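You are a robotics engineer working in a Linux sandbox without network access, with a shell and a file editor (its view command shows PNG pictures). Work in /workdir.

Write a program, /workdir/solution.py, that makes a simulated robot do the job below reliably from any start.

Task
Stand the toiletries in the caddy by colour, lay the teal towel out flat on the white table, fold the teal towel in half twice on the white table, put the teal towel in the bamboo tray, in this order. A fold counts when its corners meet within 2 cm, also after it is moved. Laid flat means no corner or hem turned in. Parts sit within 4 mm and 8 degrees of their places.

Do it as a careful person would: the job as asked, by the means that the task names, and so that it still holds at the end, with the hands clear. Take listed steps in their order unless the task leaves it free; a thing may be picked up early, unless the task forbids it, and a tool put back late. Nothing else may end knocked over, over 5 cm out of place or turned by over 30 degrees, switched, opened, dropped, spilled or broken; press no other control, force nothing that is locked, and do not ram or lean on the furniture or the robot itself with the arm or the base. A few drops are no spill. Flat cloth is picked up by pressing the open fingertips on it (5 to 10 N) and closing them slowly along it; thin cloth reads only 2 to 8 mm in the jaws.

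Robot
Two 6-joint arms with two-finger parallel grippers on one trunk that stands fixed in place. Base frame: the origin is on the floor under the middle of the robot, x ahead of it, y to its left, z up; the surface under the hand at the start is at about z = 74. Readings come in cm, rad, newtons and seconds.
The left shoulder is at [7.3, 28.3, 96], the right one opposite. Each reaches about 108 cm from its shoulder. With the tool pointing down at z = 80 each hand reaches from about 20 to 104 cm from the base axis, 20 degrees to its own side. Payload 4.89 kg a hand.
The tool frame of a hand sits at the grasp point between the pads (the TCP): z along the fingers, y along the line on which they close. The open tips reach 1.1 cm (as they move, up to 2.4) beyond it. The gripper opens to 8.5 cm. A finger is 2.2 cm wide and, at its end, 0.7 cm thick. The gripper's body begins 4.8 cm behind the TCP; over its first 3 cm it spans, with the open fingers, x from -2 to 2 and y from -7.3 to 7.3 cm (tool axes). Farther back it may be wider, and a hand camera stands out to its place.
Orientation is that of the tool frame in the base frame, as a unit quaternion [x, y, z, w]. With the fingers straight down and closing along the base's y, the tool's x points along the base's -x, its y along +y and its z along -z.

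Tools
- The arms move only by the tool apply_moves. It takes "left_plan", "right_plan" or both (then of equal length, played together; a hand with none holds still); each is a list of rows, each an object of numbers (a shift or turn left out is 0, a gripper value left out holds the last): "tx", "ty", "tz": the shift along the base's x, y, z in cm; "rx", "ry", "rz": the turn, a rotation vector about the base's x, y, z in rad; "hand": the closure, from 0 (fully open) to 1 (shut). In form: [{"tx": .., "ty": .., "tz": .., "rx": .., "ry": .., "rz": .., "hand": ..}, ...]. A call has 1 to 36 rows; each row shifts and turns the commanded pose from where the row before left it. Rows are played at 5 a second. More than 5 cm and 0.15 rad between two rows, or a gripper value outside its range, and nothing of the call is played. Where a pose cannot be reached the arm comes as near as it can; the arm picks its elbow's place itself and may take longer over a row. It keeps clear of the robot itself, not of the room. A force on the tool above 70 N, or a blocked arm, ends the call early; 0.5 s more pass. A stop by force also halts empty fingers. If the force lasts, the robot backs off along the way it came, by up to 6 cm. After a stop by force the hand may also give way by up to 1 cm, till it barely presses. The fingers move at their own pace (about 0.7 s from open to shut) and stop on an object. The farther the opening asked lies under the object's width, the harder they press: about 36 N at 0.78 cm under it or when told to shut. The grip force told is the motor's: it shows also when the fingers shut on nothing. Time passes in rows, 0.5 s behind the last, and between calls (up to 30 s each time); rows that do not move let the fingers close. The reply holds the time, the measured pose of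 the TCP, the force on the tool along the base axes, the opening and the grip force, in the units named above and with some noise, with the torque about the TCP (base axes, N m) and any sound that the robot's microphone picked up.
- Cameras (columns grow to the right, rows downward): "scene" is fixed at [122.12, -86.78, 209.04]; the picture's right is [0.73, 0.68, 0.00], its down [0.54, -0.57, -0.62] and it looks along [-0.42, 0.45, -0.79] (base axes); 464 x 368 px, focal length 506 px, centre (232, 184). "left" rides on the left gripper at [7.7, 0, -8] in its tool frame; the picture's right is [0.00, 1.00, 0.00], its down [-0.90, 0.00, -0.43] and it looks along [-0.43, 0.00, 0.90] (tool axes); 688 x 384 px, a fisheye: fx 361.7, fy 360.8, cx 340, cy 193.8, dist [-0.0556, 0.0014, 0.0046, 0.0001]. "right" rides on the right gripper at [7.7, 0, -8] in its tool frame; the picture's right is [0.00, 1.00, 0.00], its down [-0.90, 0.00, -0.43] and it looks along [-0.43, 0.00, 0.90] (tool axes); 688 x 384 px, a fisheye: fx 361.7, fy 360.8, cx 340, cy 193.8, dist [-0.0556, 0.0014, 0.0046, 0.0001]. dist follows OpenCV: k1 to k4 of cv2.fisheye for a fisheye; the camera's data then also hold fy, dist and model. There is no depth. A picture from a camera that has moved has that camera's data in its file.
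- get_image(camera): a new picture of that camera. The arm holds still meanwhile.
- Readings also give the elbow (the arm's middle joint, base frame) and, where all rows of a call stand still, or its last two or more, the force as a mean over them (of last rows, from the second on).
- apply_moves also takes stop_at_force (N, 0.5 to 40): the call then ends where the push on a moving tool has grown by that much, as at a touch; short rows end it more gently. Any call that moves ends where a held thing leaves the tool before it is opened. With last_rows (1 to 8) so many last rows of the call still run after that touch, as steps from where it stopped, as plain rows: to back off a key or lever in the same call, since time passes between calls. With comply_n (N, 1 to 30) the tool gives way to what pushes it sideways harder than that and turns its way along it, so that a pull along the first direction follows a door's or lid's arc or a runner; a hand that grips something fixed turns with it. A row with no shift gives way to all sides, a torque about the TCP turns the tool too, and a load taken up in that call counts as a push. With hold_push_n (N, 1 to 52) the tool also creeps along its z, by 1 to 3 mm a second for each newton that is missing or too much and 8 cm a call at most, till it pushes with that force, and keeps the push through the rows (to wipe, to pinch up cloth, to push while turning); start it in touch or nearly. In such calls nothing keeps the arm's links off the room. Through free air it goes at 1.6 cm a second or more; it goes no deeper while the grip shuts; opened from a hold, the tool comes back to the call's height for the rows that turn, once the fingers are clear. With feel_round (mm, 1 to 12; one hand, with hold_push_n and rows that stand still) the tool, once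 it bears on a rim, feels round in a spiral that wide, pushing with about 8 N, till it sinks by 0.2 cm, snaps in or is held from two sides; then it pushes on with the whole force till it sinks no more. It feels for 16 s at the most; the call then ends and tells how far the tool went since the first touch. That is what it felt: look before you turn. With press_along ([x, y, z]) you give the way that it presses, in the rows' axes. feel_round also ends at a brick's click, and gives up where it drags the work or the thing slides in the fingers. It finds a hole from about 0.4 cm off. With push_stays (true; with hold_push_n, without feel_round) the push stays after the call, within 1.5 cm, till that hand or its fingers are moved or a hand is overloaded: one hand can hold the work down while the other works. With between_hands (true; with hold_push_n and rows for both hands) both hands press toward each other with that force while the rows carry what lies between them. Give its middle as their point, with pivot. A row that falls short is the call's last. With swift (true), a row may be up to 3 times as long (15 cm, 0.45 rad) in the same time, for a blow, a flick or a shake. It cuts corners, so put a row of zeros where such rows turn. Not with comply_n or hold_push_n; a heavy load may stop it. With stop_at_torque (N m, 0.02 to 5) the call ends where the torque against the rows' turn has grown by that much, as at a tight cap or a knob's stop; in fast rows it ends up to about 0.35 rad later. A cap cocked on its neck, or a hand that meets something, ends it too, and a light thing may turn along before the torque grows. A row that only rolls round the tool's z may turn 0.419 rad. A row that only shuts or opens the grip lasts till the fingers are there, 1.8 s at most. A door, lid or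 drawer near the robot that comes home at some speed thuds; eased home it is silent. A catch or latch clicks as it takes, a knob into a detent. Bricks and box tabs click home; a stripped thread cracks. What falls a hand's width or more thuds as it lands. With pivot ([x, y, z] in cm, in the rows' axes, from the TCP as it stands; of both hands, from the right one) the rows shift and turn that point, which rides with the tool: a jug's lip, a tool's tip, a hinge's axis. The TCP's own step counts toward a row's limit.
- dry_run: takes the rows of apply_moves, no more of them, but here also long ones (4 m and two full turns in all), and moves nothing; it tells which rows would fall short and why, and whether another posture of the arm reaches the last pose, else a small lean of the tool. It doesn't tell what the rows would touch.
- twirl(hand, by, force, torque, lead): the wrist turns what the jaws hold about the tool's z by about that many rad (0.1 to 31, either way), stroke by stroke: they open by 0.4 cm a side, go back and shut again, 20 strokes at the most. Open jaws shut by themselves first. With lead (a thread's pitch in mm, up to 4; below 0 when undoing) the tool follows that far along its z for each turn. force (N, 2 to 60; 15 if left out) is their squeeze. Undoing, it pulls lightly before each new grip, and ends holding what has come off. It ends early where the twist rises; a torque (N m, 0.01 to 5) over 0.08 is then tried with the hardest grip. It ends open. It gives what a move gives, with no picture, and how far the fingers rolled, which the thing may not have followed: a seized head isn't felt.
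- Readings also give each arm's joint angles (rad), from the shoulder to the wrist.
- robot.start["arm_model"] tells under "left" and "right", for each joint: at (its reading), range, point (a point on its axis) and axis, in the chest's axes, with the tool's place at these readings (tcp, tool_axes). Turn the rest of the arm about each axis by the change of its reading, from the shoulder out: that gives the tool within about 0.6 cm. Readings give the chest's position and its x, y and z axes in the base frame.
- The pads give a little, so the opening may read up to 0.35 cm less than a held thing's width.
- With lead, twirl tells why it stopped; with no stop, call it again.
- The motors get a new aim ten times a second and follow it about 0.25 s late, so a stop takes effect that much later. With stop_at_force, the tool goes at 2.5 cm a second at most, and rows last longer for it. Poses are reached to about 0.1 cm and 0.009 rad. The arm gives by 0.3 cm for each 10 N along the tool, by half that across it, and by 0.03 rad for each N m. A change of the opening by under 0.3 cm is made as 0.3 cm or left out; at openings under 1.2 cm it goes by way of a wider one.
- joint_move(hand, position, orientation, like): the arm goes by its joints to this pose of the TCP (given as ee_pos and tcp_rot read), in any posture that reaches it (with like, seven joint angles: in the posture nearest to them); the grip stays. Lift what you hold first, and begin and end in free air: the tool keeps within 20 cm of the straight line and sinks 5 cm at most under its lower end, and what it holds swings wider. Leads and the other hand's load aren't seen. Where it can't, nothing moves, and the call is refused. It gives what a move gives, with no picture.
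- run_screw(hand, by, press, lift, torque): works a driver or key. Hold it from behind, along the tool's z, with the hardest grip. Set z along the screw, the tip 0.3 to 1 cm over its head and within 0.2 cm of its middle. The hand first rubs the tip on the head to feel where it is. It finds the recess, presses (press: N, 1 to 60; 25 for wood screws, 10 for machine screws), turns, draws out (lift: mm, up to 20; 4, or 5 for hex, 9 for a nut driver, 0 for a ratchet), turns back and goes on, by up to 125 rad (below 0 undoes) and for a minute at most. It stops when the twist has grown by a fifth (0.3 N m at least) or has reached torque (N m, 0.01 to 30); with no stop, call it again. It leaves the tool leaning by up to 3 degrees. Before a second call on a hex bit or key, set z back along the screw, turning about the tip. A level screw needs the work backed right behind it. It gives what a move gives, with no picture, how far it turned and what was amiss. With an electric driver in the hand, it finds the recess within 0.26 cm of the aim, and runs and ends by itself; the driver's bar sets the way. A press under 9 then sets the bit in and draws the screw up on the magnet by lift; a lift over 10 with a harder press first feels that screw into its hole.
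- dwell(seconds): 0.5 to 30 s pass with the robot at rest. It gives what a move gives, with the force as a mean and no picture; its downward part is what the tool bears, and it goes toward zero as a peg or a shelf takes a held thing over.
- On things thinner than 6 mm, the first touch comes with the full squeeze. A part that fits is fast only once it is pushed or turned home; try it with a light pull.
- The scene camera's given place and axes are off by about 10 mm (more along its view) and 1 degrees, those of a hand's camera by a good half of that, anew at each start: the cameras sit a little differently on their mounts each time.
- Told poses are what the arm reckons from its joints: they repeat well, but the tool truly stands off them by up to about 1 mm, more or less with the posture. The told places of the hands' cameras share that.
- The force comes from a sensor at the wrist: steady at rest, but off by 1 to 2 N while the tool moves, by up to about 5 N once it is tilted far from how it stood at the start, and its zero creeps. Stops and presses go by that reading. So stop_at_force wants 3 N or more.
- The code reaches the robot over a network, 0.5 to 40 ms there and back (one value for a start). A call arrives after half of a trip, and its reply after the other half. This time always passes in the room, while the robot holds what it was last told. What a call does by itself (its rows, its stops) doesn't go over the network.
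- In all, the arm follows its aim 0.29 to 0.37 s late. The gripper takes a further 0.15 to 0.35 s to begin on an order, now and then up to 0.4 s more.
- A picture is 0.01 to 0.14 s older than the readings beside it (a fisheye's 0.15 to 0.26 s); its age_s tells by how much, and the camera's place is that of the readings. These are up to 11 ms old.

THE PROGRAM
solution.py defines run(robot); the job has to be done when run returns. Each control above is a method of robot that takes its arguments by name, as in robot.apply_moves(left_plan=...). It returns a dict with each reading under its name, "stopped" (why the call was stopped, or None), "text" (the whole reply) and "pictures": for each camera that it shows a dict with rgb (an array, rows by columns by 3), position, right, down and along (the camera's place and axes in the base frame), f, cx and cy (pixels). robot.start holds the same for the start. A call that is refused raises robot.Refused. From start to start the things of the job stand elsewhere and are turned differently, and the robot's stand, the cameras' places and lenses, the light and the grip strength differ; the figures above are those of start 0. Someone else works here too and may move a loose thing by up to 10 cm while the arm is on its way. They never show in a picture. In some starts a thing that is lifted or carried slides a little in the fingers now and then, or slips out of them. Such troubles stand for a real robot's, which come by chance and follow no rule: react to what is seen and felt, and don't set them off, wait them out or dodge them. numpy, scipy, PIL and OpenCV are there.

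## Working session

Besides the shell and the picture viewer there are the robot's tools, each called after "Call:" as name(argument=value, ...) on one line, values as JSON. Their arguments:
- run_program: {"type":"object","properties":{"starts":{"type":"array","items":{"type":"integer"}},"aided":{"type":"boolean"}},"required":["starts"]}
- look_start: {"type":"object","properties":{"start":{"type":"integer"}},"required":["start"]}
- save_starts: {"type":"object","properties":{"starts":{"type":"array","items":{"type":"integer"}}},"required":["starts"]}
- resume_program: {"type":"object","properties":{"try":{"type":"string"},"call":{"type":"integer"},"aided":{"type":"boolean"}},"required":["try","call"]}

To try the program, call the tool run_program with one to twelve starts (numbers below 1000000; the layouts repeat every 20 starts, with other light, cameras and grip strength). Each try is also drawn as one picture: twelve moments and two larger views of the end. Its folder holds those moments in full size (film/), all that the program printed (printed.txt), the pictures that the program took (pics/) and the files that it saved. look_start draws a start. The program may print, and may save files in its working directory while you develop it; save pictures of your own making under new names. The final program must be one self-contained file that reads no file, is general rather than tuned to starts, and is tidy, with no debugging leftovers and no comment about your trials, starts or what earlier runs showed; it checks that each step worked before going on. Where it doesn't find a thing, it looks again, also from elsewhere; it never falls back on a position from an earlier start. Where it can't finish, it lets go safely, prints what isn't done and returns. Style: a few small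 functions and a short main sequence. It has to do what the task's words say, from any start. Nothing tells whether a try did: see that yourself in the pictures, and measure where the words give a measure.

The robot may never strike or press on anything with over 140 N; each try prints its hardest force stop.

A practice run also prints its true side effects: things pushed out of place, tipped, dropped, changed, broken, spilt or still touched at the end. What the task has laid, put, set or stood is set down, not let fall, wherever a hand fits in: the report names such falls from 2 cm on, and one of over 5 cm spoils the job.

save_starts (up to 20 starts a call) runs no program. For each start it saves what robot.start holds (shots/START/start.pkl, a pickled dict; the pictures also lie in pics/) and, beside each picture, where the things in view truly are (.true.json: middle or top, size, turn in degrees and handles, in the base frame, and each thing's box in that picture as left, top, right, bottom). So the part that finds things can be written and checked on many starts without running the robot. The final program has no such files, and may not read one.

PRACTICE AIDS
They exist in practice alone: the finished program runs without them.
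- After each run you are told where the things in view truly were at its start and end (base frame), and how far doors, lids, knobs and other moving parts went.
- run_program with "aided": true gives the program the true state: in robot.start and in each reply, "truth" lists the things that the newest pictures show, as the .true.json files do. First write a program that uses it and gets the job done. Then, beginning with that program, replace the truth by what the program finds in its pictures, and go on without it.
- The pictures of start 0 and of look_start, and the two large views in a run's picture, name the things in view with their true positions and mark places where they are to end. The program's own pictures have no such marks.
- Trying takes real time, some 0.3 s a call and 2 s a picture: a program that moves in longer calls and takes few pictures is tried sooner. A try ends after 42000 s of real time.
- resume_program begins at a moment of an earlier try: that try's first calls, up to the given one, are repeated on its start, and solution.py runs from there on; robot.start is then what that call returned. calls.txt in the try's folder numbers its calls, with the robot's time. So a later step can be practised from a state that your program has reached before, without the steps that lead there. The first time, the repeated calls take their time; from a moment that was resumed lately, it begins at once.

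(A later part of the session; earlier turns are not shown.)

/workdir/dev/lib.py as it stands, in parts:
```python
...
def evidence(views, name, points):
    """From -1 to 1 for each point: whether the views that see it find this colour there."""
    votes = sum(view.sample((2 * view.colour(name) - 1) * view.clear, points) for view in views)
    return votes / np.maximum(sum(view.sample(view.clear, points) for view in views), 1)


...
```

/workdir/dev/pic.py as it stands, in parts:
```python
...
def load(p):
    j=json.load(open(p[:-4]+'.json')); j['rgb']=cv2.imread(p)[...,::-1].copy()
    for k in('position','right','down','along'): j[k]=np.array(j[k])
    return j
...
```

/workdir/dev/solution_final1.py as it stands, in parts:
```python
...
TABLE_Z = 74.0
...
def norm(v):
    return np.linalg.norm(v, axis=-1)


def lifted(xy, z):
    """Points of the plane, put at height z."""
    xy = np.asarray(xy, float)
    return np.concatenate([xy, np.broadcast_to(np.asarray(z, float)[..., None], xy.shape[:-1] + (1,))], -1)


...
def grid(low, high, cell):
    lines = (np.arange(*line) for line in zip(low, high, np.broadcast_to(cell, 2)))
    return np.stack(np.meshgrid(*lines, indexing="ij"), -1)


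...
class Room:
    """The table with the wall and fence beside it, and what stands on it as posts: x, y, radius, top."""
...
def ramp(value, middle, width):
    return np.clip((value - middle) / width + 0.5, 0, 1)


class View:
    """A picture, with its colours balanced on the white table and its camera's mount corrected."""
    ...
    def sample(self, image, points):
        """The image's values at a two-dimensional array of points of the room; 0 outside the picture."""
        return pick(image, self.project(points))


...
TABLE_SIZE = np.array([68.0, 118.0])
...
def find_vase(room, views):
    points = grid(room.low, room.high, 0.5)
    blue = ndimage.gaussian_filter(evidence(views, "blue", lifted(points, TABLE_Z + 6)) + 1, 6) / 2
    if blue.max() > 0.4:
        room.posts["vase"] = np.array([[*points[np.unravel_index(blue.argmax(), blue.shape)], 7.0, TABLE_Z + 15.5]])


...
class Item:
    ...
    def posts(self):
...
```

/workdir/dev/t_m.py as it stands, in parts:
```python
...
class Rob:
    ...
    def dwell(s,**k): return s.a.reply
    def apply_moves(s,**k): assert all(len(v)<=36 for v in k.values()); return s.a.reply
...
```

View /workdir/dev/m.png

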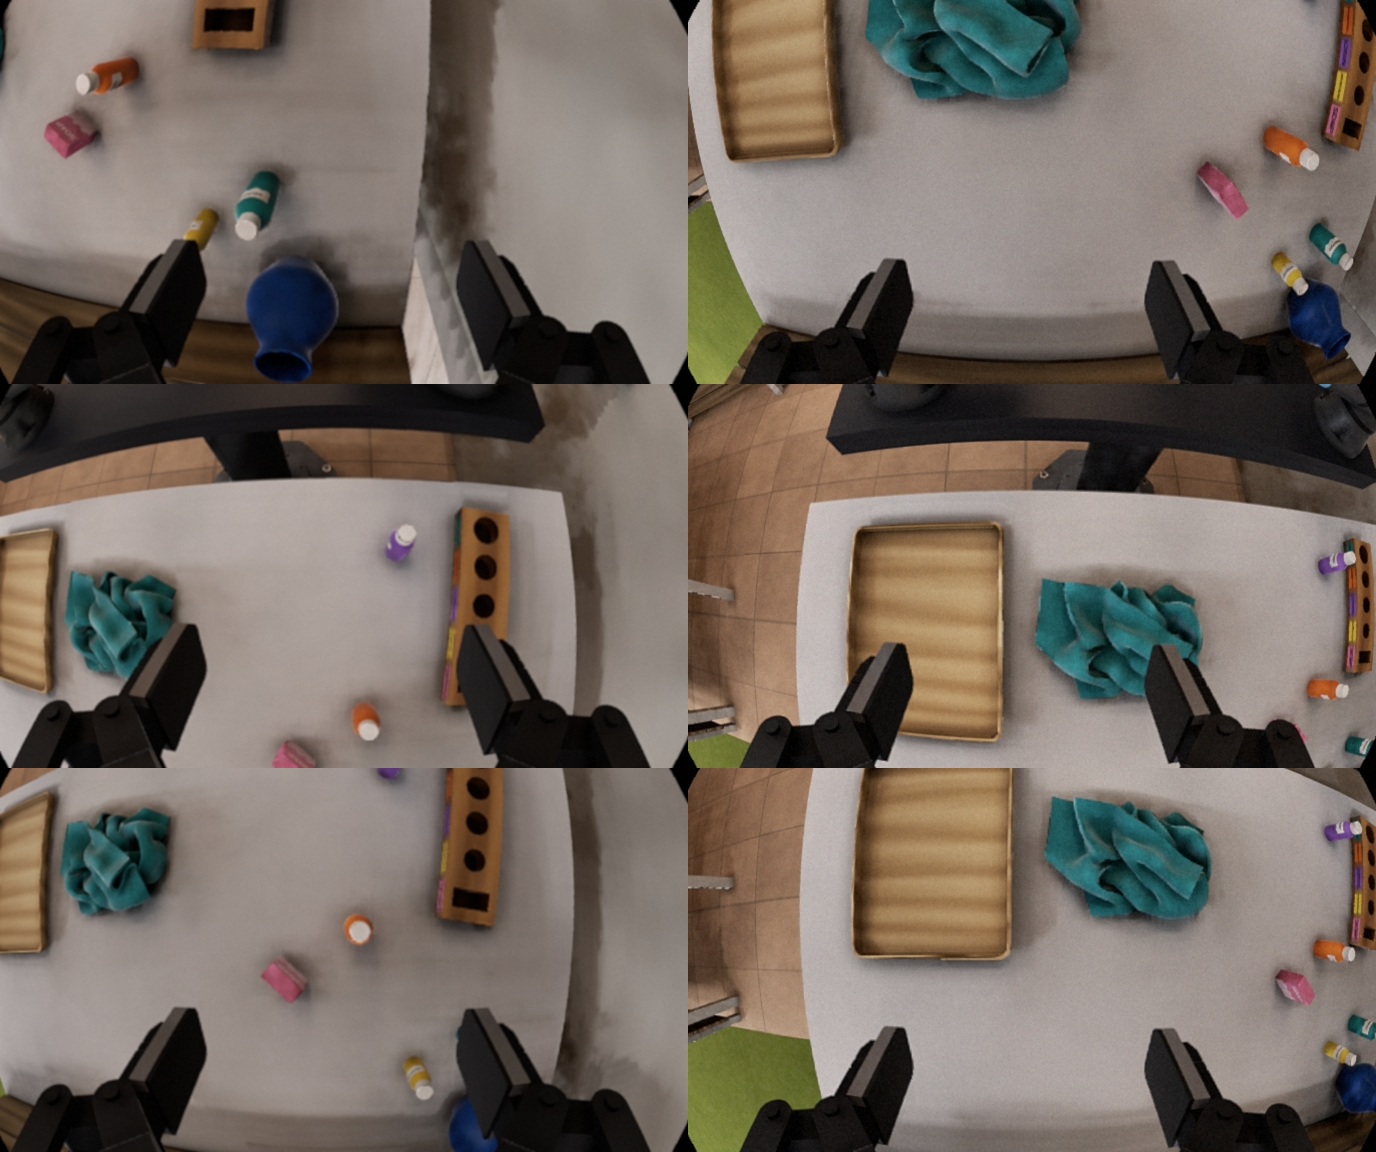

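```bash
cd /workdir && cat > dev/t_41.py <<'E'
import sys, pickle, json, glob, re
sys.path.insert(0,'dev')
import solution_final1 as S
from solution_final1 import *
from pic import load
np.set_printoptions(precision=1, suppress=True, linewidth=200)
T={}
for k in range(20):
    T[k]={}
    for f in glob.glob(f'shots/{k}/**/*.true.json', recursive=True):
        j=json.load(open(f)); j=j if isinstance(j,list) else j.get('things', j)
        for t in j: T[k].setdefault(t['name'],{}).update(t)
def surveys():
    D={}
    for d in sorted(glob.glob('runs/*_start*')):
        s=int(d.split('start')[-1].split('_')[0])
        ps=sorted(glob.glob(d+'/pics/0[01][0-9]_*.png'))
        ps=[p for p in ps if 'scene' not in p][:6]
        if len(ps)<6: continue
        js=[json.load(open(p[:-4]+'.json')) for p in ps]
        if abs(js[2]['position'][0]-45.5)<2.5 and abs(js[2]['position'][1]-23)<2 and abs(js[5]['position'][1]+24)<2 and abs(js[2]['position'][2]-121)<2: D[s]=ps
    return D
if __name__=='__main__':
    print(T[6]['white table'], T[6]['round vase'])
    D=surveys(); print(len(D), sorted(D))
    pickle.dump((D,T),open('dev/surveys.pkl','wb'))
E
python dev/t_41.py
```

```text
{'name': 'white table', 'top': [60.0, 0.0, 74.0], 'size': [118.0, 68.0], 'yaw': -90.0} {'name': 'round vase', 'centre': [85.0, 45.0, 81.6], 'size': [11.0, 10.8, 15.2], 'yaw': -90.0, 'tilt': 0, 'foot_top_z': [74.0, 89.2], 'box': [372, 273, 453, 381]}
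110 [1, 8, 9, 12, 18, 20, 21, 22, 23, 24, 25, 26, 27, 28, 29, 30, 31, 32, 33, 34, 35, 36, 37, 38, 39, 40, 41, 42, 43, 52, 53, 54, 55, 56, 57, 58, 59, 60, 61, 62, 63, 64, 65, 66, 67, 68, 69, 70, 71, 72, 73, 74, 75, 76, 77, 78, 79, 80, 81, 82, 83, 84, 85, 86, 87, 88, 89, 90, 91, 92, 93, 94, 95, 96, 97, 98, 99, 100, 101, 102, 103, 104, 105, 106, 107, 108, 109, 110, 111, 112, 113, 114, 115, 116, 117, 118, 119, 120, 121, 122, 123, 124, 125, 126, 127, 128, 129, 130, 131, 132]
```

```bash
cd /workdir && cat > dev/t_42.py <<'E'
import sys, pickle, json, glob, re
sys.path.insert(0,'dev')
from solution_final1 import *
from pic import load
np.set_printoptions(precision=1, suppress=True, linewidth=200)
D,T=pickle.load(open('dev/surveys.pkl','rb'))
def table(views, W, cell=0.5, clip=0.03):
    low, (depth, length) = np.array([10.0, -90.0]), (TABLE_SIZE / cell).astype(int)
    points = lifted(grid(low, [125, 90], cell), TABLE_Z)
    steps = counts = 0
    for view in views:
        seen = cv2.erode(view.sample(view.clear, points), np.ones((7, 7))) > 0.99
        white = ndimage.gaussian_filter(view.sample(W(view), points), 1)
        steps, counts = steps + np.clip(np.gradient(white), -clip, clip) * seen, counts + seen
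    ahead, aside = (ndimage.gaussian_filter(step / np.maximum(counts, 1), 1.5) for step in steps)
    ahead, aside = (ahead[:-depth] - ahead[depth:]).cumsum(1), (aside[:, :-length] - aside[:, length:]).cumsum(0)
    scores = ahead[:, length:] - ahead[:, :-length] + aside[depth:] - aside[:-depth]
    return low + cell*grid([0,0],scores.shape,1), scores
Ws={'old':(lambda v:v.rgb.min(2),0.03),'noclip':(lambda v:v.rgb.min(2),1),'ramp':(lambda v:ramp(v.rgb.min(2),0.6,0.4),0.1),
 'sat':(lambda v:ramp(v.rgb.min(2),0.55,0.5)*ramp(-v.saturation,-0.2,0.2),0.1), 'sat2':(lambda v:v.rgb.min(2)*ramp(-v.saturation,-0.2,0.2),0.1), 'sat3':(lambda v:v.rgb.min(2)*ramp(-v.saturation,-0.2,0.2),1)}
R={k:[] for k in Ws}; V=[]
for s,ps in sorted(D.items()):
    views=[View(load(p)) for p in ps]; tl=np.array(T[s%20]['white table']['top'][:2])-TABLE_SIZE/2
    for k,(W,c) in Ws.items():
        P,sc=table(views,W,clip=c); e=P.reshape(-1,2)[sc.argmax()]-tl
        near=np.abs(P-tl).max(-1)<3.1
        R[k].append((s,*e,sc[~near].max()/sc[near].max()))
    r=Room(); r.low,r.high=tl,tl+TABLE_SIZE; find_vase(r,views)
    V.append((s,*(r.posts['vase'][0,:2]-tl-[59,104] if 'vase' in r.posts else (99,99))))
for k,v in R.items():
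    v=np.array(v); print(k,'mean',v[:,1:3].mean(0),'max',np.abs(v[:,1:3]).max(0),'ratio',np.percentile(v[:,3],[50,90,100]).round(2).tolist(), v[np.abs(v[:,1:3]).max(1)>2].tolist())
V=np.array(V); print('vase',V[norm(V[:,1:])>3].tolist(), np.median(V[:,1:],0))
E
time python dev/t_42.py
```

```text
old mean [-1.  -0.5] max [9.5 3. ] ratio [0.8, 0.94, 1.04] [[57.0, -0.5, -2.5, 0.9849154830716219], [61.0, -0.5, -2.5, 0.935255485973929], [71.0, -1.5, -2.5, 0.9192654861383559], [93.0, -1.0, -3.0, 0.9791237210756673], [95.0, -9.0, 0.0, 1.0440002348265491], [97.0, -0.5, -2.5, 0.9511700516934056], [99.0, -1.0, -2.5, 0.9399939680962348], [115.0, -2.0, -3.0, 0.9664231133513179], [126.0, -9.5, 0.5, 1.0007523056640906]]
noclip mean [-0.8 -0.6] max [2. 3.] ratio [0.69, 0.84, 0.94] [[9.0, -0.5, -2.5, 0.8456364709723082], [57.0, -0.5, -2.5, 0.9032808971972741], [61.0, -0.5, -2.5, 0.7987237467188364], [71.0, -1.5, -2.5, 0.8953660927242265], [93.0, -1.0, -3.0, 0.9401737934610171], [97.0, -0.5, -2.5, 0.8945586472047407], [99.0, -1.0, -2.5, 0.8666618441809999], [115.0, -2.0, -2.5, 0.9068013995098898]]
ramp mean [-1.  -0.4] max [8. 3.] ratio [0.75, 0.88, 1.0] [[9.0, -0.5, -2.5, 0.9132577022549369], [61.0, -0.5, -2.5, 0.9009237108100094], [93.0, -1.0, -3.0, 0.9734472173308033], [95.0, -8.0, 0.0, 1.002869531171003], [97.0, -1.0, -3.0, 0.9476236337736941], [115.0, -2.0, -3.0, 0.968496583900415]]
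sat mean [-0.9 -0.7] max [2. 3.] ratio [0.71, 0.85, 0.96] [[9.0, -0.5, -2.5, 0.8939106245082067], [57.0, -0.5, -2.5, 0.9447906204215287], [61.0, -0.5, -2.5, 0.8898746061366782], [71.0, -2.0, -2.5, 0.8934214037759174], [93.0, -1.0, -3.0, 0.9635227338645047], [97.0, -0.5, -2.5, 0.9305029311261125], [99.0, -1.0, -2.5, 0.9084362477496615], [115.0, -2.0, -2.5, 0.9391472035728493]]
sat2 mean [-0.8 -0.6] max [1.5 3. ] ratio [0.69, 0.85, 0.96] [[57.0, -0.5, -2.5, 0.9306388845675094], [61.0, -0.5, -2.5, 0.8892002169521241], [71.0, -1.5, -2.5, 0.8952371089616722], [93.0, -1.0, -3.0, 0.9580375776503954], [97.0, -0.5, -2.5, 0.9212076517469906], [99.0, -1.0, -2.5, 0.8989268542344397], [115.0, -1.5, -2.5, 0.9291986106761028]]
sat3 mean [-0.9 -0.8] max [2. 3.] ratio [0.64, 0.8, 0.93] [[9.0, -1.0, -2.5, 0.8168377640476651], [57.0, -1.0, -2.5, 0.8788327644038927], [61.0, -0.5, -2.5, 0.8004796620958201], [71.0, -2.0, -2.5, 0.8451184480309031], [93.0, -1.5, -3.0, 0.9273457110993022], [97.0, -0.5, -2.5, 0.8610417849303853], [99.0, -1.0, -2.5, 0.8453632362257468], [115.0, -2.0, -2.5, 0.8689096754436909]]
vase [[22.0, 8.5, 13.5], [34.0, 8.5, 13.5], [39.0, 8.5, 13.5], [52.0, 8.5, 13.5], [57.0, 8.5, 4.5], [69.0, 8.5, 13.5], [71.0, 8.5, 8.5], [74.0, 3.0, 2.0], [106.0, 8.5, 13.5], [107.0, 2.0, 2.5], [116.0, 8.5, 7.0]] [1.  0.5]
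real	1m32.801s
user	1m30.253s
sys	0m0.625s
```

```bash
cd /workdir && cat > dev/t_43.py <<'E'
exec(open('dev/t_42.py').read().split("R={k")[0])
R=[];V=[];TR=[]
for s,ps in sorted(D.items()):
    views=[View(load(p)) for p in ps]; tl=np.array(T[s%20]['white table']['top'][:2])-TABLE_SIZE/2
    P,sc=table(views,Ws['sat3'][0],clip=1); low=P.reshape(-1,2)[sc.argmax()]
    near=np.abs(P-tl).max(-1)<5.1; R.append(sc[~near].max()/sc[near].max())
    r=Room(); r.low,r.high=low,low+TABLE_SIZE
    points = grid(r.low, r.high, 0.5); ev=evidence(views,"blue",lifted(points,TABLE_Z+6)); row=[s]
    for f in (np.maximum(ev,0),):
        b=ndimage.gaussian_filter(f,6,mode='constant'); row+=[b.max(),*(points.reshape(-1,2)[b.argmax()]-tl-[59,104])]
        b=ndimage.gaussian_filter(f,6); row+=[b.max(),*(points.reshape(-1,2)[b.argmax()]-tl-[59,104])]
    V.append(row)
V=np.array(V); np.set_printoptions(precision=2)
print(np.percentile(R,[50,90,100]))
for k in (1,4):
    print(np.percentile(V[:,k],[0,5,50]), np.percentile(norm(V[:,k+1:k+3]),[50,90,100])); print(V[norm(V[:,k+1:k+3])>2.5])
E
time python dev/t_43.py
```

```text
[0.62 0.67 0.75]
[0.69 0.73 0.79] [0.71 1.58 6.32]
[[34.    0.79  2.    6.    0.9   7.5  12.  ]]
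[0.69 0.73 0.79] [ 1.    2.98 14.84]
[[ 34.     0.79   2.     6.     0.9    7.5   12.  ]
 [ 38.     0.85   1.5    1.5    0.89   7.5    6.  ]
 [ 57.     0.79   2.     1.     0.84   7.5    2.5 ]
 [ 69.     0.75   1.     1.     0.82   8.    12.5 ]
 [ 71.     0.86   1.     1.5    0.96   6.5    5.  ]
 [ 74.     0.82   1.5    1.5    0.83   3.     2.  ]
 [ 80.     0.8    0.5    0.5    0.82   2.5    1.  ]
 [ 85.     0.84   1.     2.     0.84   1.5    2.5 ]
 [102.     0.78   1.5    1.     0.8    3.5    2.  ]
 [103.     0.84   0.5    0.5    0.87   7.    12.5 ]
 [106.     0.83   0.5    0.5    0.86   8.    12.5 ]
 [107.     0.81   1.5    2.     0.82   7.5    9.5 ]
 [116.     0.8    1.     0.5    0.88   7.5    5.  ]]
real	0m27.980s
user	0m27.985s
sys	0m0.435s
```

```bash
cd /workdir && cp -r src dev/src_056 && cat > solution.py <<'E'
import numpy as np
def run(robot):
    def show(tag, r): print(tag, r['right_ee_pos'], r['right_force'], r['right_ft_torque'], r['right_gripper_width'], r['right_grip_force'], (r.get('stopped') or '')[:90])
    show('start', robot.start)
    W = [4.6] * 3 + list(np.linspace(4.6, 0, 10)) + [0]
    r = robot.apply_moves(right_plan=[{'hand': 1 - w / 8.5} for w in W], hold_push_n=7, press_along=[0, 0, -1]); show('pinch', r)
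    print(r['text'][:900])
    robot.get_image(camera='right')
    for k in range(2): show('dwell', robot.dwell(seconds=0.5))
    show('up', robot.apply_moves(right_plan=[{'tz': 0.75}] * 2))
    robot.get_image(camera='right')
E
```

```text
(no output)
```

Call:
resume_program(try="056_start113", call=220)

```text
start 113: the program ran to its end; ended at 383 s after 6 calls; force stops 0; side effects: guest towel is still touched; picture: runs/058_start113/film.png
truly, at the start (base frame, cm): caddy middle [37.6, 19.9, 75.8], turned 90.0 degrees; shampoo miniature middle [70.8, 22.2, 79.0], turned -5.0 degrees; shower gel miniature middle [54.2, 38.2, 78.6], turned 139.0 degrees; lotion miniature middle [54.2, 13.8, 78.4], turned 4.0 degrees; after-sun miniature middle [28.5, 25.1, 78.2], turned 3.0 degrees; wrapped soap middle [62.9, 14.2, 77.3], turned -7.0 degrees; teal towel middle [41.0, -12.7, 76.1], its own corners [[37.1, -1.3, 74.6], [32.9, -10.7, 74.6], [32.2, -26.5, 74.3], [41.3, -4.1, 80.0]], 27% lying open; white table top [60.0, -10.0, 74.0], turned -90.0 degrees; bamboo tray top [45.0, -47.5, 74.5], turned -90.0 degrees; round vase middle [85.0, 35.0, 81.6], turned -90.0 degrees
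truly, at the end (base frame, cm): caddy middle [37.6, 19.9, 75.8], turned 90.0 degrees; shampoo miniature middle [37.6, 9.9, 79.8], turned -5.0 degrees; shower gel miniature middle [37.6, 15.0, 79.4], turned 138.0 degrees; lotion miniature middle [37.5, 20.0, 79.2], turned 4.0 degrees; after-sun miniature middle [37.6, 25.0, 79.0], turned 3.0 degrees; wrapped soap middle [37.5, 29.9, 78.1], turned -90.0 degrees; teal towel middle [41.0, -12.7, 76.2], its own corners [[37.1, -1.3, 74.6], [32.9, -10.7, 74.6], [32.1, -26.8, 76.6], [41.3, -4.1, 80.0]], 26% lying open; white table top [60.0, -10.0, 74.0], turned -90.0 degrees; bamboo tray top [45.0, -47.5, 74.5], turned -90.0 degrees; bamboo tray middle [45.0, -47.5, 75.2], turned -90.0 degrees
start [32.59, -24.41, 76.42] [0.6, 0.3, 0.2] [-0.05, 0.08, -0.01] 4.64 0.1 
pinch [32.56, -24.4, 76.41] [0.4, 0.1, 4.5] [-0.06, 0.12, -0.01] 0.61 5.6 
time: 379.6
left_ee_pos: [47.95, 34.02, 116.31]
left_tcp_rot: [0.004, 1.0, 0.005, 0.001]
left_force: [-0.2, -0.3, -0.4]
left_mean force: [-0.06, -0.09, -0.28]
left_ft_torque: [0.07, -0.01, 0.01]
left_gripper_width: 4.6
left_grip_force: 0.0
left_joint angles: [-0.126, -0.202, 0.0, 1.7, 1.501, 1.581, -0.133]
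left_elbow: [-2.41, 40.2, 137.62]
right_ee_pos: [32.56, -24.4, 76.41]
right_tcp_rot: [-0.609, 0.793, 0.0, 0.0]
right_force: [0.4, 0.1, 4.5]
right_mean force: [-0.28, 0.04, 7.12]
right_ft_torque: [-0.06, 0.12, -0.01]
right_gripper_width: 0.61
right_grip_force: 5.6
right_joint angles: [0.15, 0.164, 0.0, 2.667, 2.829, 1.571, -1.159]
right_elbow: [12.69, -40.29, 137.91]
right joints allow a turn about the tool's z of: [4.189, -1.745]
chest position: [-0.03, -0.01, 96.0]
chest axes: [[1.0, 0.0, 0.0001], [0.0, 1.0, 0.0], [-0.0001, 0.0, 1.0]]
dwell [32.56, -24.4, 76.41] [0.2, 0.3, 4.6] [-0.08, 0.11, -0.01] 0.61 4.8 
dwell [32.56, -24.4, 76.41] [0.5, 0.3, 4.7] [-0.07, 0.14, -0.01] 0.61 5.2 
up [32.53, -24.41, 77.78] [0.9, 0.5, 0.2] [-0.09, 0.14, -0.05] 0.61 5.1
```

```bash
cd /workdir && cp dev/solution_final1.py solution.py && grep -A1 "passed its limit" runs/0[2-5]*/log.txt | grep -v "^--" | cut -c1-150 | head -60; cat runs/0[3-5]*/log.txt | grep "   pinch" | grep -o "float64([0-9.]*)" | sort | uniq -c | head -14 | tr '\n' ' '
```

```text
runs/031_start53/log.txt:245/379 !! stopped stopped in row 12 (right hand): the force on the tool passed its limit at 77 N (the readings are from afte
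runs/031_start53/log.txt-245/379    pinch [('right', np.float64(74.0), 0.51)]
runs/056_start113/log.txt:221/379 !! stopped stopped in row 13 (right hand): the force on the tool passed its limit at 90 N (the readings are from aft
runs/056_start113/log.txt-221/379    pinch [('right', np.float64(74.1), 0.44)]
runs/056_start113/log.txt:222/379 !! stopped stopped in row 1 (right hand): the force on the tool passed its limit at 70 N (the readings are from afte
runs/056_start113/log.txt-231/390    cloth 2 301 0.73
runs/056_start123/log.txt:1189/2065 !! stopped stopped in row 10 (right hand): the force on the tool passed its limit at 70 N (the readings are from a
runs/056_start123/log.txt-1189/2065    pinch [('left', np.float64(74.6), 1.33), ('right', np.float64(74.0), 1.28)]
      5 float64(73.9)      49 float64(74.0)      10 float64(74.1)      85 float64(74.2)     694 float64(74.3)     281 float64(74.4)     222 float64(74.5)     234 float64(74.6)      78 float64(74.7)      51 float64(74.8)      21 float64(74.9)      25 float64(75.0)      10 float64(75.1)      21 float64(75.2) 
```

```bash
cd /workdir && cat > dev/zs8.py <<'E'
import json,glob,numpy as np,itertools
np.set_printoptions(precision=2,suppress=True,linewidth=200)
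cyc=[]
for d in sorted(glob.glob('runs/056_*')):
    c=None
    for l in open(d+'/rec.jsonl'):
        r=json.loads(l)
        if r['tag']=='1before': c={'s':int(d[-3:])}; cyc.append(c)
        if c is not None and r['tag'][0] in '123' and r['tag'] not in c: c[r['tag']]=r
def sp(R,n=2): R=np.array(R)[:,:n]; return np.linalg.norm(R-R[:,None],axis=-1).max()
full=[c for c in cyc if '3check' in c]; print(len(cyc),len(full))
for c in full:
    p=c['2done']['par']; R1,R2,R3=(np.array(c[k]['R']) for k in ('1done','2done','3done'))
    print(c['s'],[p[k] for k in ('aside','inset','gap','used2','d2','d3')],'f1',(R1[1]-R1[0])[:2].round(1),(R1[3]-R1[2])[:2].round(1),'| w',c['2pinched']['w'],R2[2:,:2].ravel().round(1),'z',R2[:,2].round(1),'xy %.1f 3d %.1f'%(sp(R2),sp(R2,3)),'| w',c['3pinched']['w'],(R3-R2)[3,:2].round(1),'xy %.1f 3d %.1f'%(sp(R3),sp(R3,3)), 'seen %.1f'%c['3check']['seen'])
import pickle; pickle.dump(full,open('dev/c56.pkl','wb'))
E
python dev/zs8.py
```

```text
63 55
113 [1.2, 7.0, 1.4, 0.8, 4.7, 3.6] f1 [-0.3  0.6] [0.4 1.6] | w [1.47] [ 0.5  0.3  0.6 -0.3] z [0.3 0.9 1.5 2.3] xy 0.7 3d 2.1 | w [0.97] [-0.9 -0.4] xy 1.2 3d 2.0 seen 1.2
113 [1.2, 9.0, 1.1, 0.8, 5.6, 4.2] f1 [-0.6  0.6] [-0.9  1.5] | w [1.32] [ 0.9 -0.8  0.6  0.3] z [0.3 0.8 1.3 1.9] xy 1.2 3d 1.7 | w [1.01] [-1.3  0.7] xy 1.2 3d 2.1 seen 1.4
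113 [1.2, 5.0, 1.1, 1.1, 4.7, 3.0] f1 [-0.8  1. ] [1.  1.4] | w [1.15] [ 1.5 -0.4  1.4 -1. ] z [0.3 0.8 1.3 2.5] xy 1.7 3d 2.8 | w [0.8] [-1.4  1.2] xy 1.4 3d 1.9 seen 1.5
113 [0.8, 9.0, 1.4, 1.1, 4.2, 4.2] f1 [-0.3  0.4] [-0.3  1.5] | w [1.2] [ 1.4 -0.5  1.2 -0.3] z [0.3 0.8 1.  1.9] xy 1.5 3d 2.0 | w [1.28] [-1.   0.5] xy 0.7 3d 1.7 seen 0.2
113 [1.2, 5.0, 1.4, 0.8, 4.7, 3.6] f1 [-0.2  0.9] [1.  1.7] | w [1.41] [ 1.1  0.2  0.9 -0.7] z [0.3 0.9 1.5 3.1] xy 1.1 3d 3.0 | w [1.15] [-1.1 -0.2] xy 0.9 3d 2.9 seen 0.9
117 [0.8, 9.0, 1.1, 0.8, 4.7, 4.2] f1 [0.5 0.3] [0.6 1.1] | w [1.04] [ 1.2 -0.4  0.6 -1.2] z [0.3 0.9 1.8 2.8] xy 1.7 3d 2.8 | w [1.04] [-1.4  0.2] xy 1.7 3d 2.7 seen 1.6
117 [0.8, 9.0, 1.4, 0.8, 4.7, 3.0] f1 [-1.  -0.4] [0.4 1.6] | w [1.44] [ 0.5 -0.8 -0.5 -0.6] z [0.4 0.9 1.5 2.4] xy 1.1 3d 2.1 | w [1.01] [-0.6  0.2] xy 1.2 3d 2.2 seen 1.2
117 [1.2, 9.0, 1.4, 0.95, 5.6, 4.2] f1 [-0.5  0.7] [0.7 1.5] | w [1.15] [ 1.3 -0.2  1.2 -0.8] z [0.3 0.7 1.2 2.1] xy 1.4 3d 2.3 | w [1.04] [-2.   1.2] xy 1.4 3d 1.9 seen 1.6
117 [0.8, 5.0, 1.4, 0.8, 4.7, 4.2] f1 [-0.6 -0.2] [0.4 1.8] | w [1.04] [-0.6  0.6 -0.5  0.2] z [0.3 0.9 1.3 2.2] xy 1.0 3d 2.0 | w [1.37] [-1.5  0.2] xy 2.1 3d 2.7 seen 2.0
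117 [0.8, 5.0, 1.1, 0.8, 5.6, 3.6] f1 [-0.1  0.2] [0.6 1.4] | w [1.15] [ 1.  -0.4  0.4 -0.6] z [0.3 1.  1.4 2. ] xy 1.1 3d 1.8 | w [0.95] [-0.7 -0.1] xy 0.9 3d 2.0 seen 1.1
117 [1.2, 9.0, 1.1, 0.8, 4.7, 3.6] f1 [-0.3  0. ] [-0.4  2.6] | w [1.12] [-0.6 -0.7  0.4 -0. ] z [0.3 0.9 1.5 2.2] xy 1.2 3d 1.9 | w [0.95] [-1.3  0.2] xy 1.5 3d 2.1 seen 1.3
117 [1.2, 9.0, 1.4, 0.8, 5.6, 4.2] f1 [-0.4  0.6] [1.1 1.6] | w [1.15] [ 1.2  0.1  0.3 -0.6] z [0.3 0.7 1.2 2.4] xy 1.2 3d 2.2 | w [1.4] [-0.6  0.1] xy 0.8 3d 2.2 seen 0.8
123 [1.2, 9.0, 1.4, 0.8, 4.2, 4.2] f1 [-1.2  0.5] [-1.3  1.2] | w [1.04] [ 1.4 -1.1  0.9  0.4] z [0.3 1.1 1.5 2.3] xy 1.8 3d 2.2 | w [1.24] [-2.3  0.6] xy 2.0 3d 2.6 seen 2.4
123 [1.2, 9.0, 1.4, 1.1, 4.2, 3.0] f1 [-0.   0.7] [0.3 1.4] | w [1.16] [0.9 0.3 0.4 0.2] z [0.3 0.9 1.4 2.5] xy 0.9 3d 2.2 | w [0.8] [-1.1  0.4] xy 1.6 3d 2.2 seen 1.8
123 [0.8, 7.0, 1.1, 0.95, 5.6, 3.6] f1 [0.3 0.2] [0.6 1.8] | w [1.04] [ 0.6 -0.3  0.7 -0.9] z [0.3 0.9 1.3 2.3] xy 1.4 3d 2.3 | w [1.0] [-1.3  0.2] xy 1.1 3d 2.1 seen 1.3
123 [1.2, 9.0, 1.1, 0.8, 5.6, 3.6] f1 [-0.7  0.6] [0.3 1.5] | w [1.16] [ 0.9 -0.5  0.9 -0.9] z [0.3 0.8 1.4 2. ] xy 1.3 3d 2.1 | w [0.95] [-1.   0.5] xy 0.8 3d 1.7 seen 1.1
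124 [1.2, 7.0, 1.4, 0.95, 5.6, 3.6] f1 [-0.4  0.3] [0.3 1.8] | w [1.24] [ 0.5 -0.6  0.1 -0.9] z [0.3 0.8 1.4 2.1] xy 0.9 3d 2.0 | w [0.88] [-0.9  0.7] xy 0.9 3d 2.0 seen 1.0
124 [0.8, 7.0, 1.1, 0.8, 4.7, 4.2] f1 [-0.1  0.3] [0.2 0.9] | w [1.24] [ 0.8 -0.3 -0.5 -0.4] z [0.3 0.8 1.3 2.9] xy 1.3 3d 2.7 | w [1.0] [-0.6  0.6] xy 1.1 3d 2.6 seen 1.3
124 [1.2, 5.0, 1.1, 0.8, 5.6, 3.6] f1 [0.3 0.8] [0.6 1.5] | w [1.2] [ 0.7  0.6  0.5 -0.3] z [0.4 0.9 1.5 2. ] xy 0.9 3d 1.7 | w [0.8] [-1.5  1.3] xy 1.9 3d 2.3 seen 2.2
124 [1.2, 5.0, 1.4, 0.8, 4.7, 3.0] f1 [-0.1  0.3] [0.4 1.8] | w [1.16] [ 0.1  0.   0.2 -0.5] z [0.3 0.9 1.5 2.3] xy 0.6 3d 2.1 | w [1.0] [-0.4  0.4] xy 0.4 3d 1.9 seen 0.6
124 [0.8, 9.0, 1.4, 0.8, 4.2, 3.0] f1 [0.4 0.3] [0.9 1.2] | w [1.12] [ 1.2 -0.2  0.7 -0.9] z [0.3 0.8 1.4 2.6] xy 1.5 3d 2.6 | w [0.84] [-0.6  0. ] xy 1.3 3d 2.5 seen 1.3
125 [0.8, 5.0, 1.4, 0.95, 4.2, 3.0] f1 [-0.2  0.5] [1.2 1.3] | w [1.27] [ 1.1  0.2  0.6 -0.7] z [0.3 0.9 1.4 2.8] xy 1.1 3d 2.7 | w [0.99] [-0.1  0.1] xy 1.2 3d 2.5 seen 1.1
125 [1.2, 5.0, 1.4, 0.95, 4.2, 3.6] f1 [-1.   0.6] [0.1 2.1] | w [1.36] [-0.  -0.2  0.8 -0.4] z [0.3 0.9 1.5 2.1] xy 0.9 3d 2.0 | w [0.96] [-1.8  0.7] xy 1.9 3d 2.2 seen 2.0
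125 [0.8, 9.0, 1.1, 0.8, 4.2, 4.2] f1 [-1.2 -0.2] [-0.4  1.5] | w [1.08] [ 0.1 -0.3 -0.1  0.1] z [0.3 0.9 1.4 2.1] xy 1.2 3d 1.8 | w [1.4] [-0.8  0.2] xy 1.8 3d 2.1 seen 1.2
125 [1.2, 9.0, 1.4, 0.95, 4.2, 3.0] f1 [-0.6  1.3] [0.7 1.5] | w [1.08] [ 2.  -0.4  1.9 -0.9] z [0.3 0.7 1.  2.4] xy 2.1 3d 3.0 | w [0.87] [-1.9 -0.2] xy 2.0 3d 2.5 seen 2.2
127 [0.8, 7.0, 1.4, 1.1, 4.7, 3.0] f1 [0.8 0.2] [-0.4  0.9] | w [1.24] [1.2 0.3 0.5 0.8] z [0.3 0.8 0.9 2.1] xy 1.2 3d 2.0 | w [0.87] [-0.4  0.3] xy 1.6 3d 1.9 seen 2.0
127 [0.8, 5.0, 1.4, 0.8, 4.2, 4.2] f1 [0.7 0.3] [0.7 1.3] | w [1.13] [ 1.2  0.7  0.7 -0.1] z [0.3 0.8 1.2 2.7] xy 1.4 3d 2.5 | w [0.85] [-1.3  0.3] xy 1.1 3d 2.4 seen 1.4
127 [1.2, 5.0, 1.4, 0.8, 5.6, 3.0] f1 [-0.5  1.2] [1.1 1.8] | w [1.08] [ 2.9 -0.6  2.4 -2. ] z [0.3 0.5 0.3 1.4] xy 3.1 3d 3.3 | w [0.85] [-0.6  0. ] xy 2.7 3d 3.0 seen 1.2
127 [1.2, 5.0, 1.1, 1.1, 5.6, 3.0] f1 [-0.   0.7] [0.7 1.3] | w [1.29] [ 1.8 -0.   0.7 -0.2] z [0.3 0.8 1.3 2. ] xy 1.8 3d 2.0 | w [0.87] [-0.4  0.3] xy 1.5 3d 1.9 seen 1.3
128 [1.2, 7.0, 1.1, 0.95, 4.7, 3.6] f1 [-0.6  0.7] [0.6 1.6] | w [1.2] [ 0.4 -0.1  0.3 -1. ] z [0.3 0.9 1.4 2.2] xy 1.0 3d 2.2 | w [0.85] [-1.5  1.3] xy 1.8 3d 2.1 seen 2.0
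128 [0.8, 5.0, 1.1, 0.95, 4.7, 4.2] f1 [-1.3 -0.5] [-0.9  1.5] | w [1.24] [-0.4 -1.5 -1.4 -1. ] z [0.3 2.  2.2 2.8] xy 1.7 3d 3.0 | w [0.97] [-1.8  0.1] xy 3.3 3d 3.9 seen 3.7
128 [1.2, 5.0, 1.4, 0.8, 4.2, 4.2] f1 [-0.3  0.3] [0.2 1.8] | w [1.24] [ 0.4  0.   0.7 -0.2] z [0.3 0.9 1.5 2.4] xy 0.7 3d 2.2 | w [1.03] [-1.8 -0. ] xy 1.1 3d 2.4 seen 1.2
128 [0.8, 5.0, 1.4, 0.8, 5.6, 3.6] f1 [-0.3  0.3] [0.4 1.1] | w [1.47] [ 0.8  0.2 -0.6 -0.2] z [0.3 0.8 1.5 2.4] xy 1.5 3d 2.2 | w [0.85] [-1.2  0.5] xy 2.1 3d 2.7 seen 2.3
128 [1.2, 9.0, 1.1, 0.95, 4.2, 3.6] f1 [-1.4  0.6] [1.  1.8] | w [0.85] [ 1.4  0.2  1.4 -0.7] z [0.3 0.9 0.9 2.1] xy 1.8 3d 2.4 | w [0.81] [-2.   1.4] xy 2.2 3d 2.4 seen 1.6
129 [0.8, 9.0, 1.1, 0.8, 4.2, 3.6] f1 [0.4 0.5] [0.8 1.2] | w [1.07] [ 1.3 -0.2  0.7 -1.1] z [0.3 0.8 1.2 2.6] xy 1.5 3d 2.6 | w [0.88] [-0.6  0.3] xy 1.3 3d 2.4 seen 1.3
129 [0.8, 9.0, 1.1, 0.95, 4.7, 3.6] f1 [-0.   0.3] [0.7 1. ] | w [1.11] [ 1.5 -0.6  0.7 -1.1] z [0.3 0.9 1.2 2.5] xy 1.6 3d 2.6 | w [0.88] [-1.6  0.4] xy 1.8 3d 2.5 seen 1.9
129 [0.8, 5.0, 1.1, 0.8, 4.2, 4.2] f1 [0.6 0.2] [0.8 1.1] | w [1.11] [ 1.3  0.4  0.6 -0.3] z [0.3 0.8 1.4 2.4] xy 1.4 3d 2.2 | w [0.88] [-2.1  1. ] xy 1.9 3d 2.6 seen 2.2
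129 [1.2, 5.0, 1.1, 0.8, 4.2, 4.2] f1 [-0.5  0.9] [0.9 1.3] | w [1.07] [ 2.6 -1.3  2.2 -2.3] z [0.3 0.8 0.8 1.9] xy 3.2 3d 3.6 | w [1.15] [-1.   0.1] xy 2.9 3d 3.2 seen 1.9
129 [1.2, 7.0, 1.4, 0.8, 5.6, 3.6] f1 [-0.1  1.1] [0.6 1.7] | w [1.05] [ 0.5  0.4  0.5 -0.2] z [0.3 0.8 1.  2.3] xy 1.1 3d 2.1 | w [0.76] [-1.2  0.2] xy 2.0 3d 2.4 seen 2.0
130 [1.2, 5.0, 1.4, 0.95, 4.2, 3.6] f1 [-0.8  0.1] [0.6 1.9] | w [1.16] [ 0.7  0.1  1.  -0.3] z [0.3 0.8 1.3 2.1] xy 1.0 3d 2.1 | w [1.0] [-1.6  0.5] xy 0.8 3d 1.9 seen 0.7
130 [0.8, 5.0, 1.4, 0.95, 5.6, 3.6] f1 [0.2 0.2] [0.6 1.1] | w [1.16] [ 1.9  0.2  1.  -0. ] z [0.3 0.9 1.1 2. ] xy 1.9 3d 2.1 | w [1.04] [-1.4  0.2] xy 1.5 3d 1.8 seen 1.6
130 [1.2, 7.0, 1.4, 0.95, 5.6, 4.2] f1 [-0.8  0.9] [1.2 1.9] | w [1.21] [ 2.1 -0.6  1.7 -0.9] z [0.3 0.9 1.5 2.1] xy 2.2 3d 2.6 | w [1.21] [-0.3  0.2] xy 1.7 3d 2.5 seen 0.2
130 [0.8, 5.0, 1.4, 0.8, 4.7, 4.2] f1 [0.  0.3] [0.7 1.4] | w [1.51] [ 1.2 -0.3  0.8 -0.8] z [0.3 0.9 1.2 2.3] xy 1.2 3d 2.3 | w [1.28] [-1.1 -0.5] xy 1.3 3d 2.4 seen 1.3
130 [0.8, 9.0, 1.4, 0.8, 5.6, 3.6] f1 [0.6 0.4] [0.6 1.4] | w [1.16] [0.5 0.8 0.3 0.2] z [0.4 1.  1.6 2.2] xy 0.9 3d 1.8 | w [0.95] [-1.1 -0.5] xy 1.0 3d 2.0 seen 1.1
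130 [1.2, 9.0, 1.4, 0.8, 5.6, 3.0] f1 [-0.6  0.1] [0.2 1.9] | w [1.21] [ 0.5 -0.2  0.8 -0.6] z [0.3 0.9 1.5 2.7] xy 1.0 3d 2.6 | w [0.92] [-0.8  0.8] xy 0.8 3d 1.8 seen 0.3
131 [0.8, 5.0, 1.4, 0.95, 5.6, 4.2] f1 [0.6 0.1] [0.3 0.9] | w [1.32] [1.6 0.8 0.8 1. ] z [0.3 0.8 1.  1.8] xy 1.8 3d 2.0 | w [1.03] [-0.4  0.1] xy 1.7 3d 2.0 seen 1.4
131 [0.8, 7.0, 1.1, 0.8, 4.2, 3.6] f1 [-0.3  0.1] [-0.4  1. ] | w [0.79] [ 0.8 -0.8  0.  -0.1] z [0.4 1.  1.  2.2] xy 1.1 3d 1.8 | w [0.84] [-0.8  0.2] xy 1.4 3d 2.1 seen 1.8
131 [0.8, 5.0, 1.1, 0.8, 4.7, 3.0] f1 [-0.2  0.5] [0.7 1.2] | w [1.12] [ 1.1  0.3  1.2 -0.3] z [0.3 0.9 1.4 2.8] xy 1.2 3d 2.8 | w [0.99] [-0.6  0.3] xy 1.2 3d 2.3 seen 0.7
131 [0.8, 7.0, 1.4, 1.1, 4.7, 4.2] f1 [0.1 0.2] [0.3 1.5] | w [1.36] [ 0.7 -0.   0.5 -0. ] z [0.3 0.9 1.4 2. ] xy 0.7 3d 1.8 | w [0.88] [-1.4  0.1] xy 0.9 3d 1.9 seen 1.0
131 [1.2, 9.0, 1.1, 0.8, 4.7, 3.6] f1 [-0.5  0.8] [0.6 1.4] | w [1.12] [ 1.3 -0.5  0.6 -1. ] z [0.3 0.7 1.4 2.4] xy 1.4 3d 2.4 | w [0.88] [-1.3  0.5] xy 1.5 3d 2.2 seen 1.9
132 [1.2, 5.0, 1.1, 1.1, 4.2, 4.2] f1 [-0.1  0.8] [-0.3  1.7] | w [1.16] [0.9 0.1 1.  0.1] z [0.3 0.8 1.3 2.5] xy 1.0 3d 2.4 | w [1.4] [-1.5  0.1] xy 1.0 3d 2.2 seen 0.7
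132 [1.2, 9.0, 1.4, 0.8, 4.2, 4.2] f1 [-0.4  0.6] [0.4 1.6] | w [1.2] [ 0.8 -0.1  0.9 -0.3] z [0.3 0.8 1.3 2.2] xy 1.0 3d 2.1 | w [1.36] [-1.4  0.5] xy 0.7 3d 1.8 seen 0.9
132 [1.2, 5.0, 1.1, 0.8, 5.6, 4.2] f1 [-0.4  0.9] [0.5 0.9] | w [0.92] [ 1.7 -0.4 -4.6  0.1] z [0.3 1.  1.5 3.9] xy 6.3 3d 6.8 | w [1.0] [3.7 0.7] xy 1.7 3d 2.1 seen 2.0
132 [1.2, 5.0, 1.4, 0.95, 4.7, 4.2] f1 [-2.3  0.3] [0.1 1.6] | w [1.12] [ 0.4 -0.6 -0.  -0.4] z [0.3 1.  1.  1.8] xy 2.2 3d 2.3 | w [0.96] [-1.9  1.1] xy 3.6 3d 3.6 seen 2.3
132 [0.8, 9.0, 1.1, 0.95, 4.2, 4.2] f1 [-0.5  0.6] [0.3 1.4] | w [0.92] [ 1.6 -0.1  1.  -0.4] z [0.3 0.9 1.4 2.9] xy 1.6 3d 2.8 | w [1.16] [-1.3 -0.1] xy 1.3 3d 2.7 seen 1.7
```

```bash
cd /workdir && cat > dev/zs9.py <<'E'
import pickle,numpy as np
np.set_printoptions(precision=2,suppress=True,linewidth=200)
full=pickle.load(open('dev/c56.pkl','rb'))
def sp(R,n=2): R=np.array(R)[:,:n]; return np.linalg.norm(R-R[:,None],axis=-1).max()
full=[c for c in full if sp(c['2done']['R'])<5]
K=('aside','inset','gap','used2','d2','d3')
X=np.array([[c['2done']['par'][k] for k in K] for c in full]); 
R2=np.array([c['2done']['R'] for c in full]); R3=np.array([c['3done']['R'] for c in full]); R1=np.array([c['1done']['R'] for c in full])
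Y={'dz2':R2[:,3,2]-R2[:,0,2],'dz3':R3[:,3,2]-R3[:,0,2],'top2 along':R2[:,3,0],'top2 aside':R2[:,3,1],'third2 along':R2[:,2,0],'slide':(R3-R2)[:,3,0],'slide aside':(R3-R2)[:,3,1],'xy2':np.array([sp(r) for r in R2]),'3d2':np.array([sp(r,3) for r in R2]),'xy3':np.array([sp(r) for r in R3]),'3d3':np.array([sp(r,3) for r in R3])}
Z=np.c_[np.ones(len(X)),(X-[0.8,5,1.1,0.8,4.7,3.0])/[0.4,4,0.3,0.3,0.9,1.2]]
print(' '*14,'base',K)
for k,y in Y.items():
    b=np.linalg.lstsq(Z,y,rcond=None)[0]; s=(y-Z@b).std(ddof=7); se=s*np.sqrt(np.diag(np.linalg.inv(Z.T@Z)))
    print(f'{k:14}',' '.join(f'{v:+.2f}({abs(v/e):.1f})' for v,e in zip(b,se)),'sd %.2f'%s)
print('mean R2',R2.mean(0).tolist(),'\nsd',R2.std(0).round(2).tolist())
m=X[:,5]==3; print('d3=3: R3',R3[m].mean(0).round(2).tolist(),R3[m].std(0).round(2).tolist())
print('R2 aside .8', R2[X[:,0]<1].mean(0).round(2).tolist(), ' 1.2', R2[X[:,0]>1].mean(0).round(2).tolist())
print('first fold', (R1[:,1]-R1[:,0])[X[:,0]<1].mean(0),(R1[:,3]-R1[:,2])[X[:,0]<1].mean(0),(R1[:,1]-R1[:,0])[X[:,0]>1].mean(0),(R1[:,3]-R1[:,2])[X[:,0]>1].mean(0))
E
python dev/zs9.py
```

```text
               base ('aside', 'inset', 'gap', 'used2', 'd2', 'd3')
dz2            +2.21(17.6) -0.14(1.6) +0.04(0.4) -0.06(0.7) -0.14(1.2) -0.18(2.6) -0.13(1.1) sd 0.31
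dz3            +2.13(19.4) -0.14(1.8) +0.01(0.1) -0.07(0.9) -0.20(1.9) -0.14(2.3) -0.05(0.5) sd 0.27
top2 along     +0.39(1.5) +0.49(2.7) +0.02(0.1) +0.02(0.1) +0.22(0.9) -0.08(0.6) -0.13(0.6) sd 0.64
top2 aside     -0.78(3.4) -0.25(1.6) +0.06(0.4) +0.31(2.0) +0.31(1.4) +0.04(0.3) +0.26(1.3) sd 0.57
third2 along   +0.94(3.3) +0.03(0.1) +0.02(0.1) -0.04(0.2) +0.31(1.1) +0.09(0.6) -0.10(0.4) sd 0.72
slide          -0.68(3.7) -0.31(2.5) -0.02(0.2) +0.06(0.5) -0.13(0.7) +0.20(2.0) -0.54(3.2) sd 0.46
slide aside    +0.23(1.4) +0.30(2.7) +0.01(0.1) -0.25(2.2) +0.25(1.5) +0.02(0.3) +0.04(0.3) sd 0.41
xy2            +1.38(6.4) +0.06(0.4) -0.09(0.6) -0.14(1.0) +0.10(0.5) +0.05(0.4) +0.09(0.5) sd 0.54
3d2            +2.53(15.4) +0.07(0.6) -0.12(1.0) -0.10(0.9) -0.10(0.6) -0.16(1.8) -0.14(1.0) sd 0.41
xy3            +1.56(6.2) +0.13(0.8) -0.34(1.8) -0.19(1.1) +0.05(0.2) -0.05(0.4) +0.21(0.9) sd 0.63
3d3            +2.44(14.9) -0.01(0.1) -0.29(2.3) -0.06(0.6) -0.26(1.6) -0.15(1.7) +0.23(1.5) sd 0.41
mean R2 [[0.0, 0.0, 0.3074074074074077], [0.43777777777777793, -0.15407407407407409, 0.8740740740740734], [0.9759259259259259, -0.16407407407407407, 1.3092592592592593], [0.6403703703703704, -0.4631481481481483, 2.2962962962962963]] 
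sd [[0.0, 0.0, 0.03], [0.36, 0.56, 0.18], [0.68, 0.5, 0.27], [0.66, 0.58, 0.33]]
d3=3: R3 [[0.0, 0.0, 0.82], [0.58, -0.22, 1.33], [0.97, -0.17, 1.78], [0.12, -0.24, 2.74]] [[0.0, 0.0, 0.06], [0.52, 0.42, 0.17], [0.81, 0.45, 0.3], [0.69, 0.78, 0.29]]
R2 aside .8 [[0.0, 0.0, 0.31], [0.22, 0.13, 0.92], [0.95, -0.09, 1.34], [0.37, -0.35, 2.39]]  1.2 [[0.0, 0.0, 0.3], [0.63, -0.4, 0.83], [1.0, -0.23, 1.28], [0.87, -0.56, 2.22]]
first fold [-0.04  0.2   1.15] [0.37 1.28 1.2 ] [-0.54  0.64  1.14] [0.42 1.66 1.22]
```

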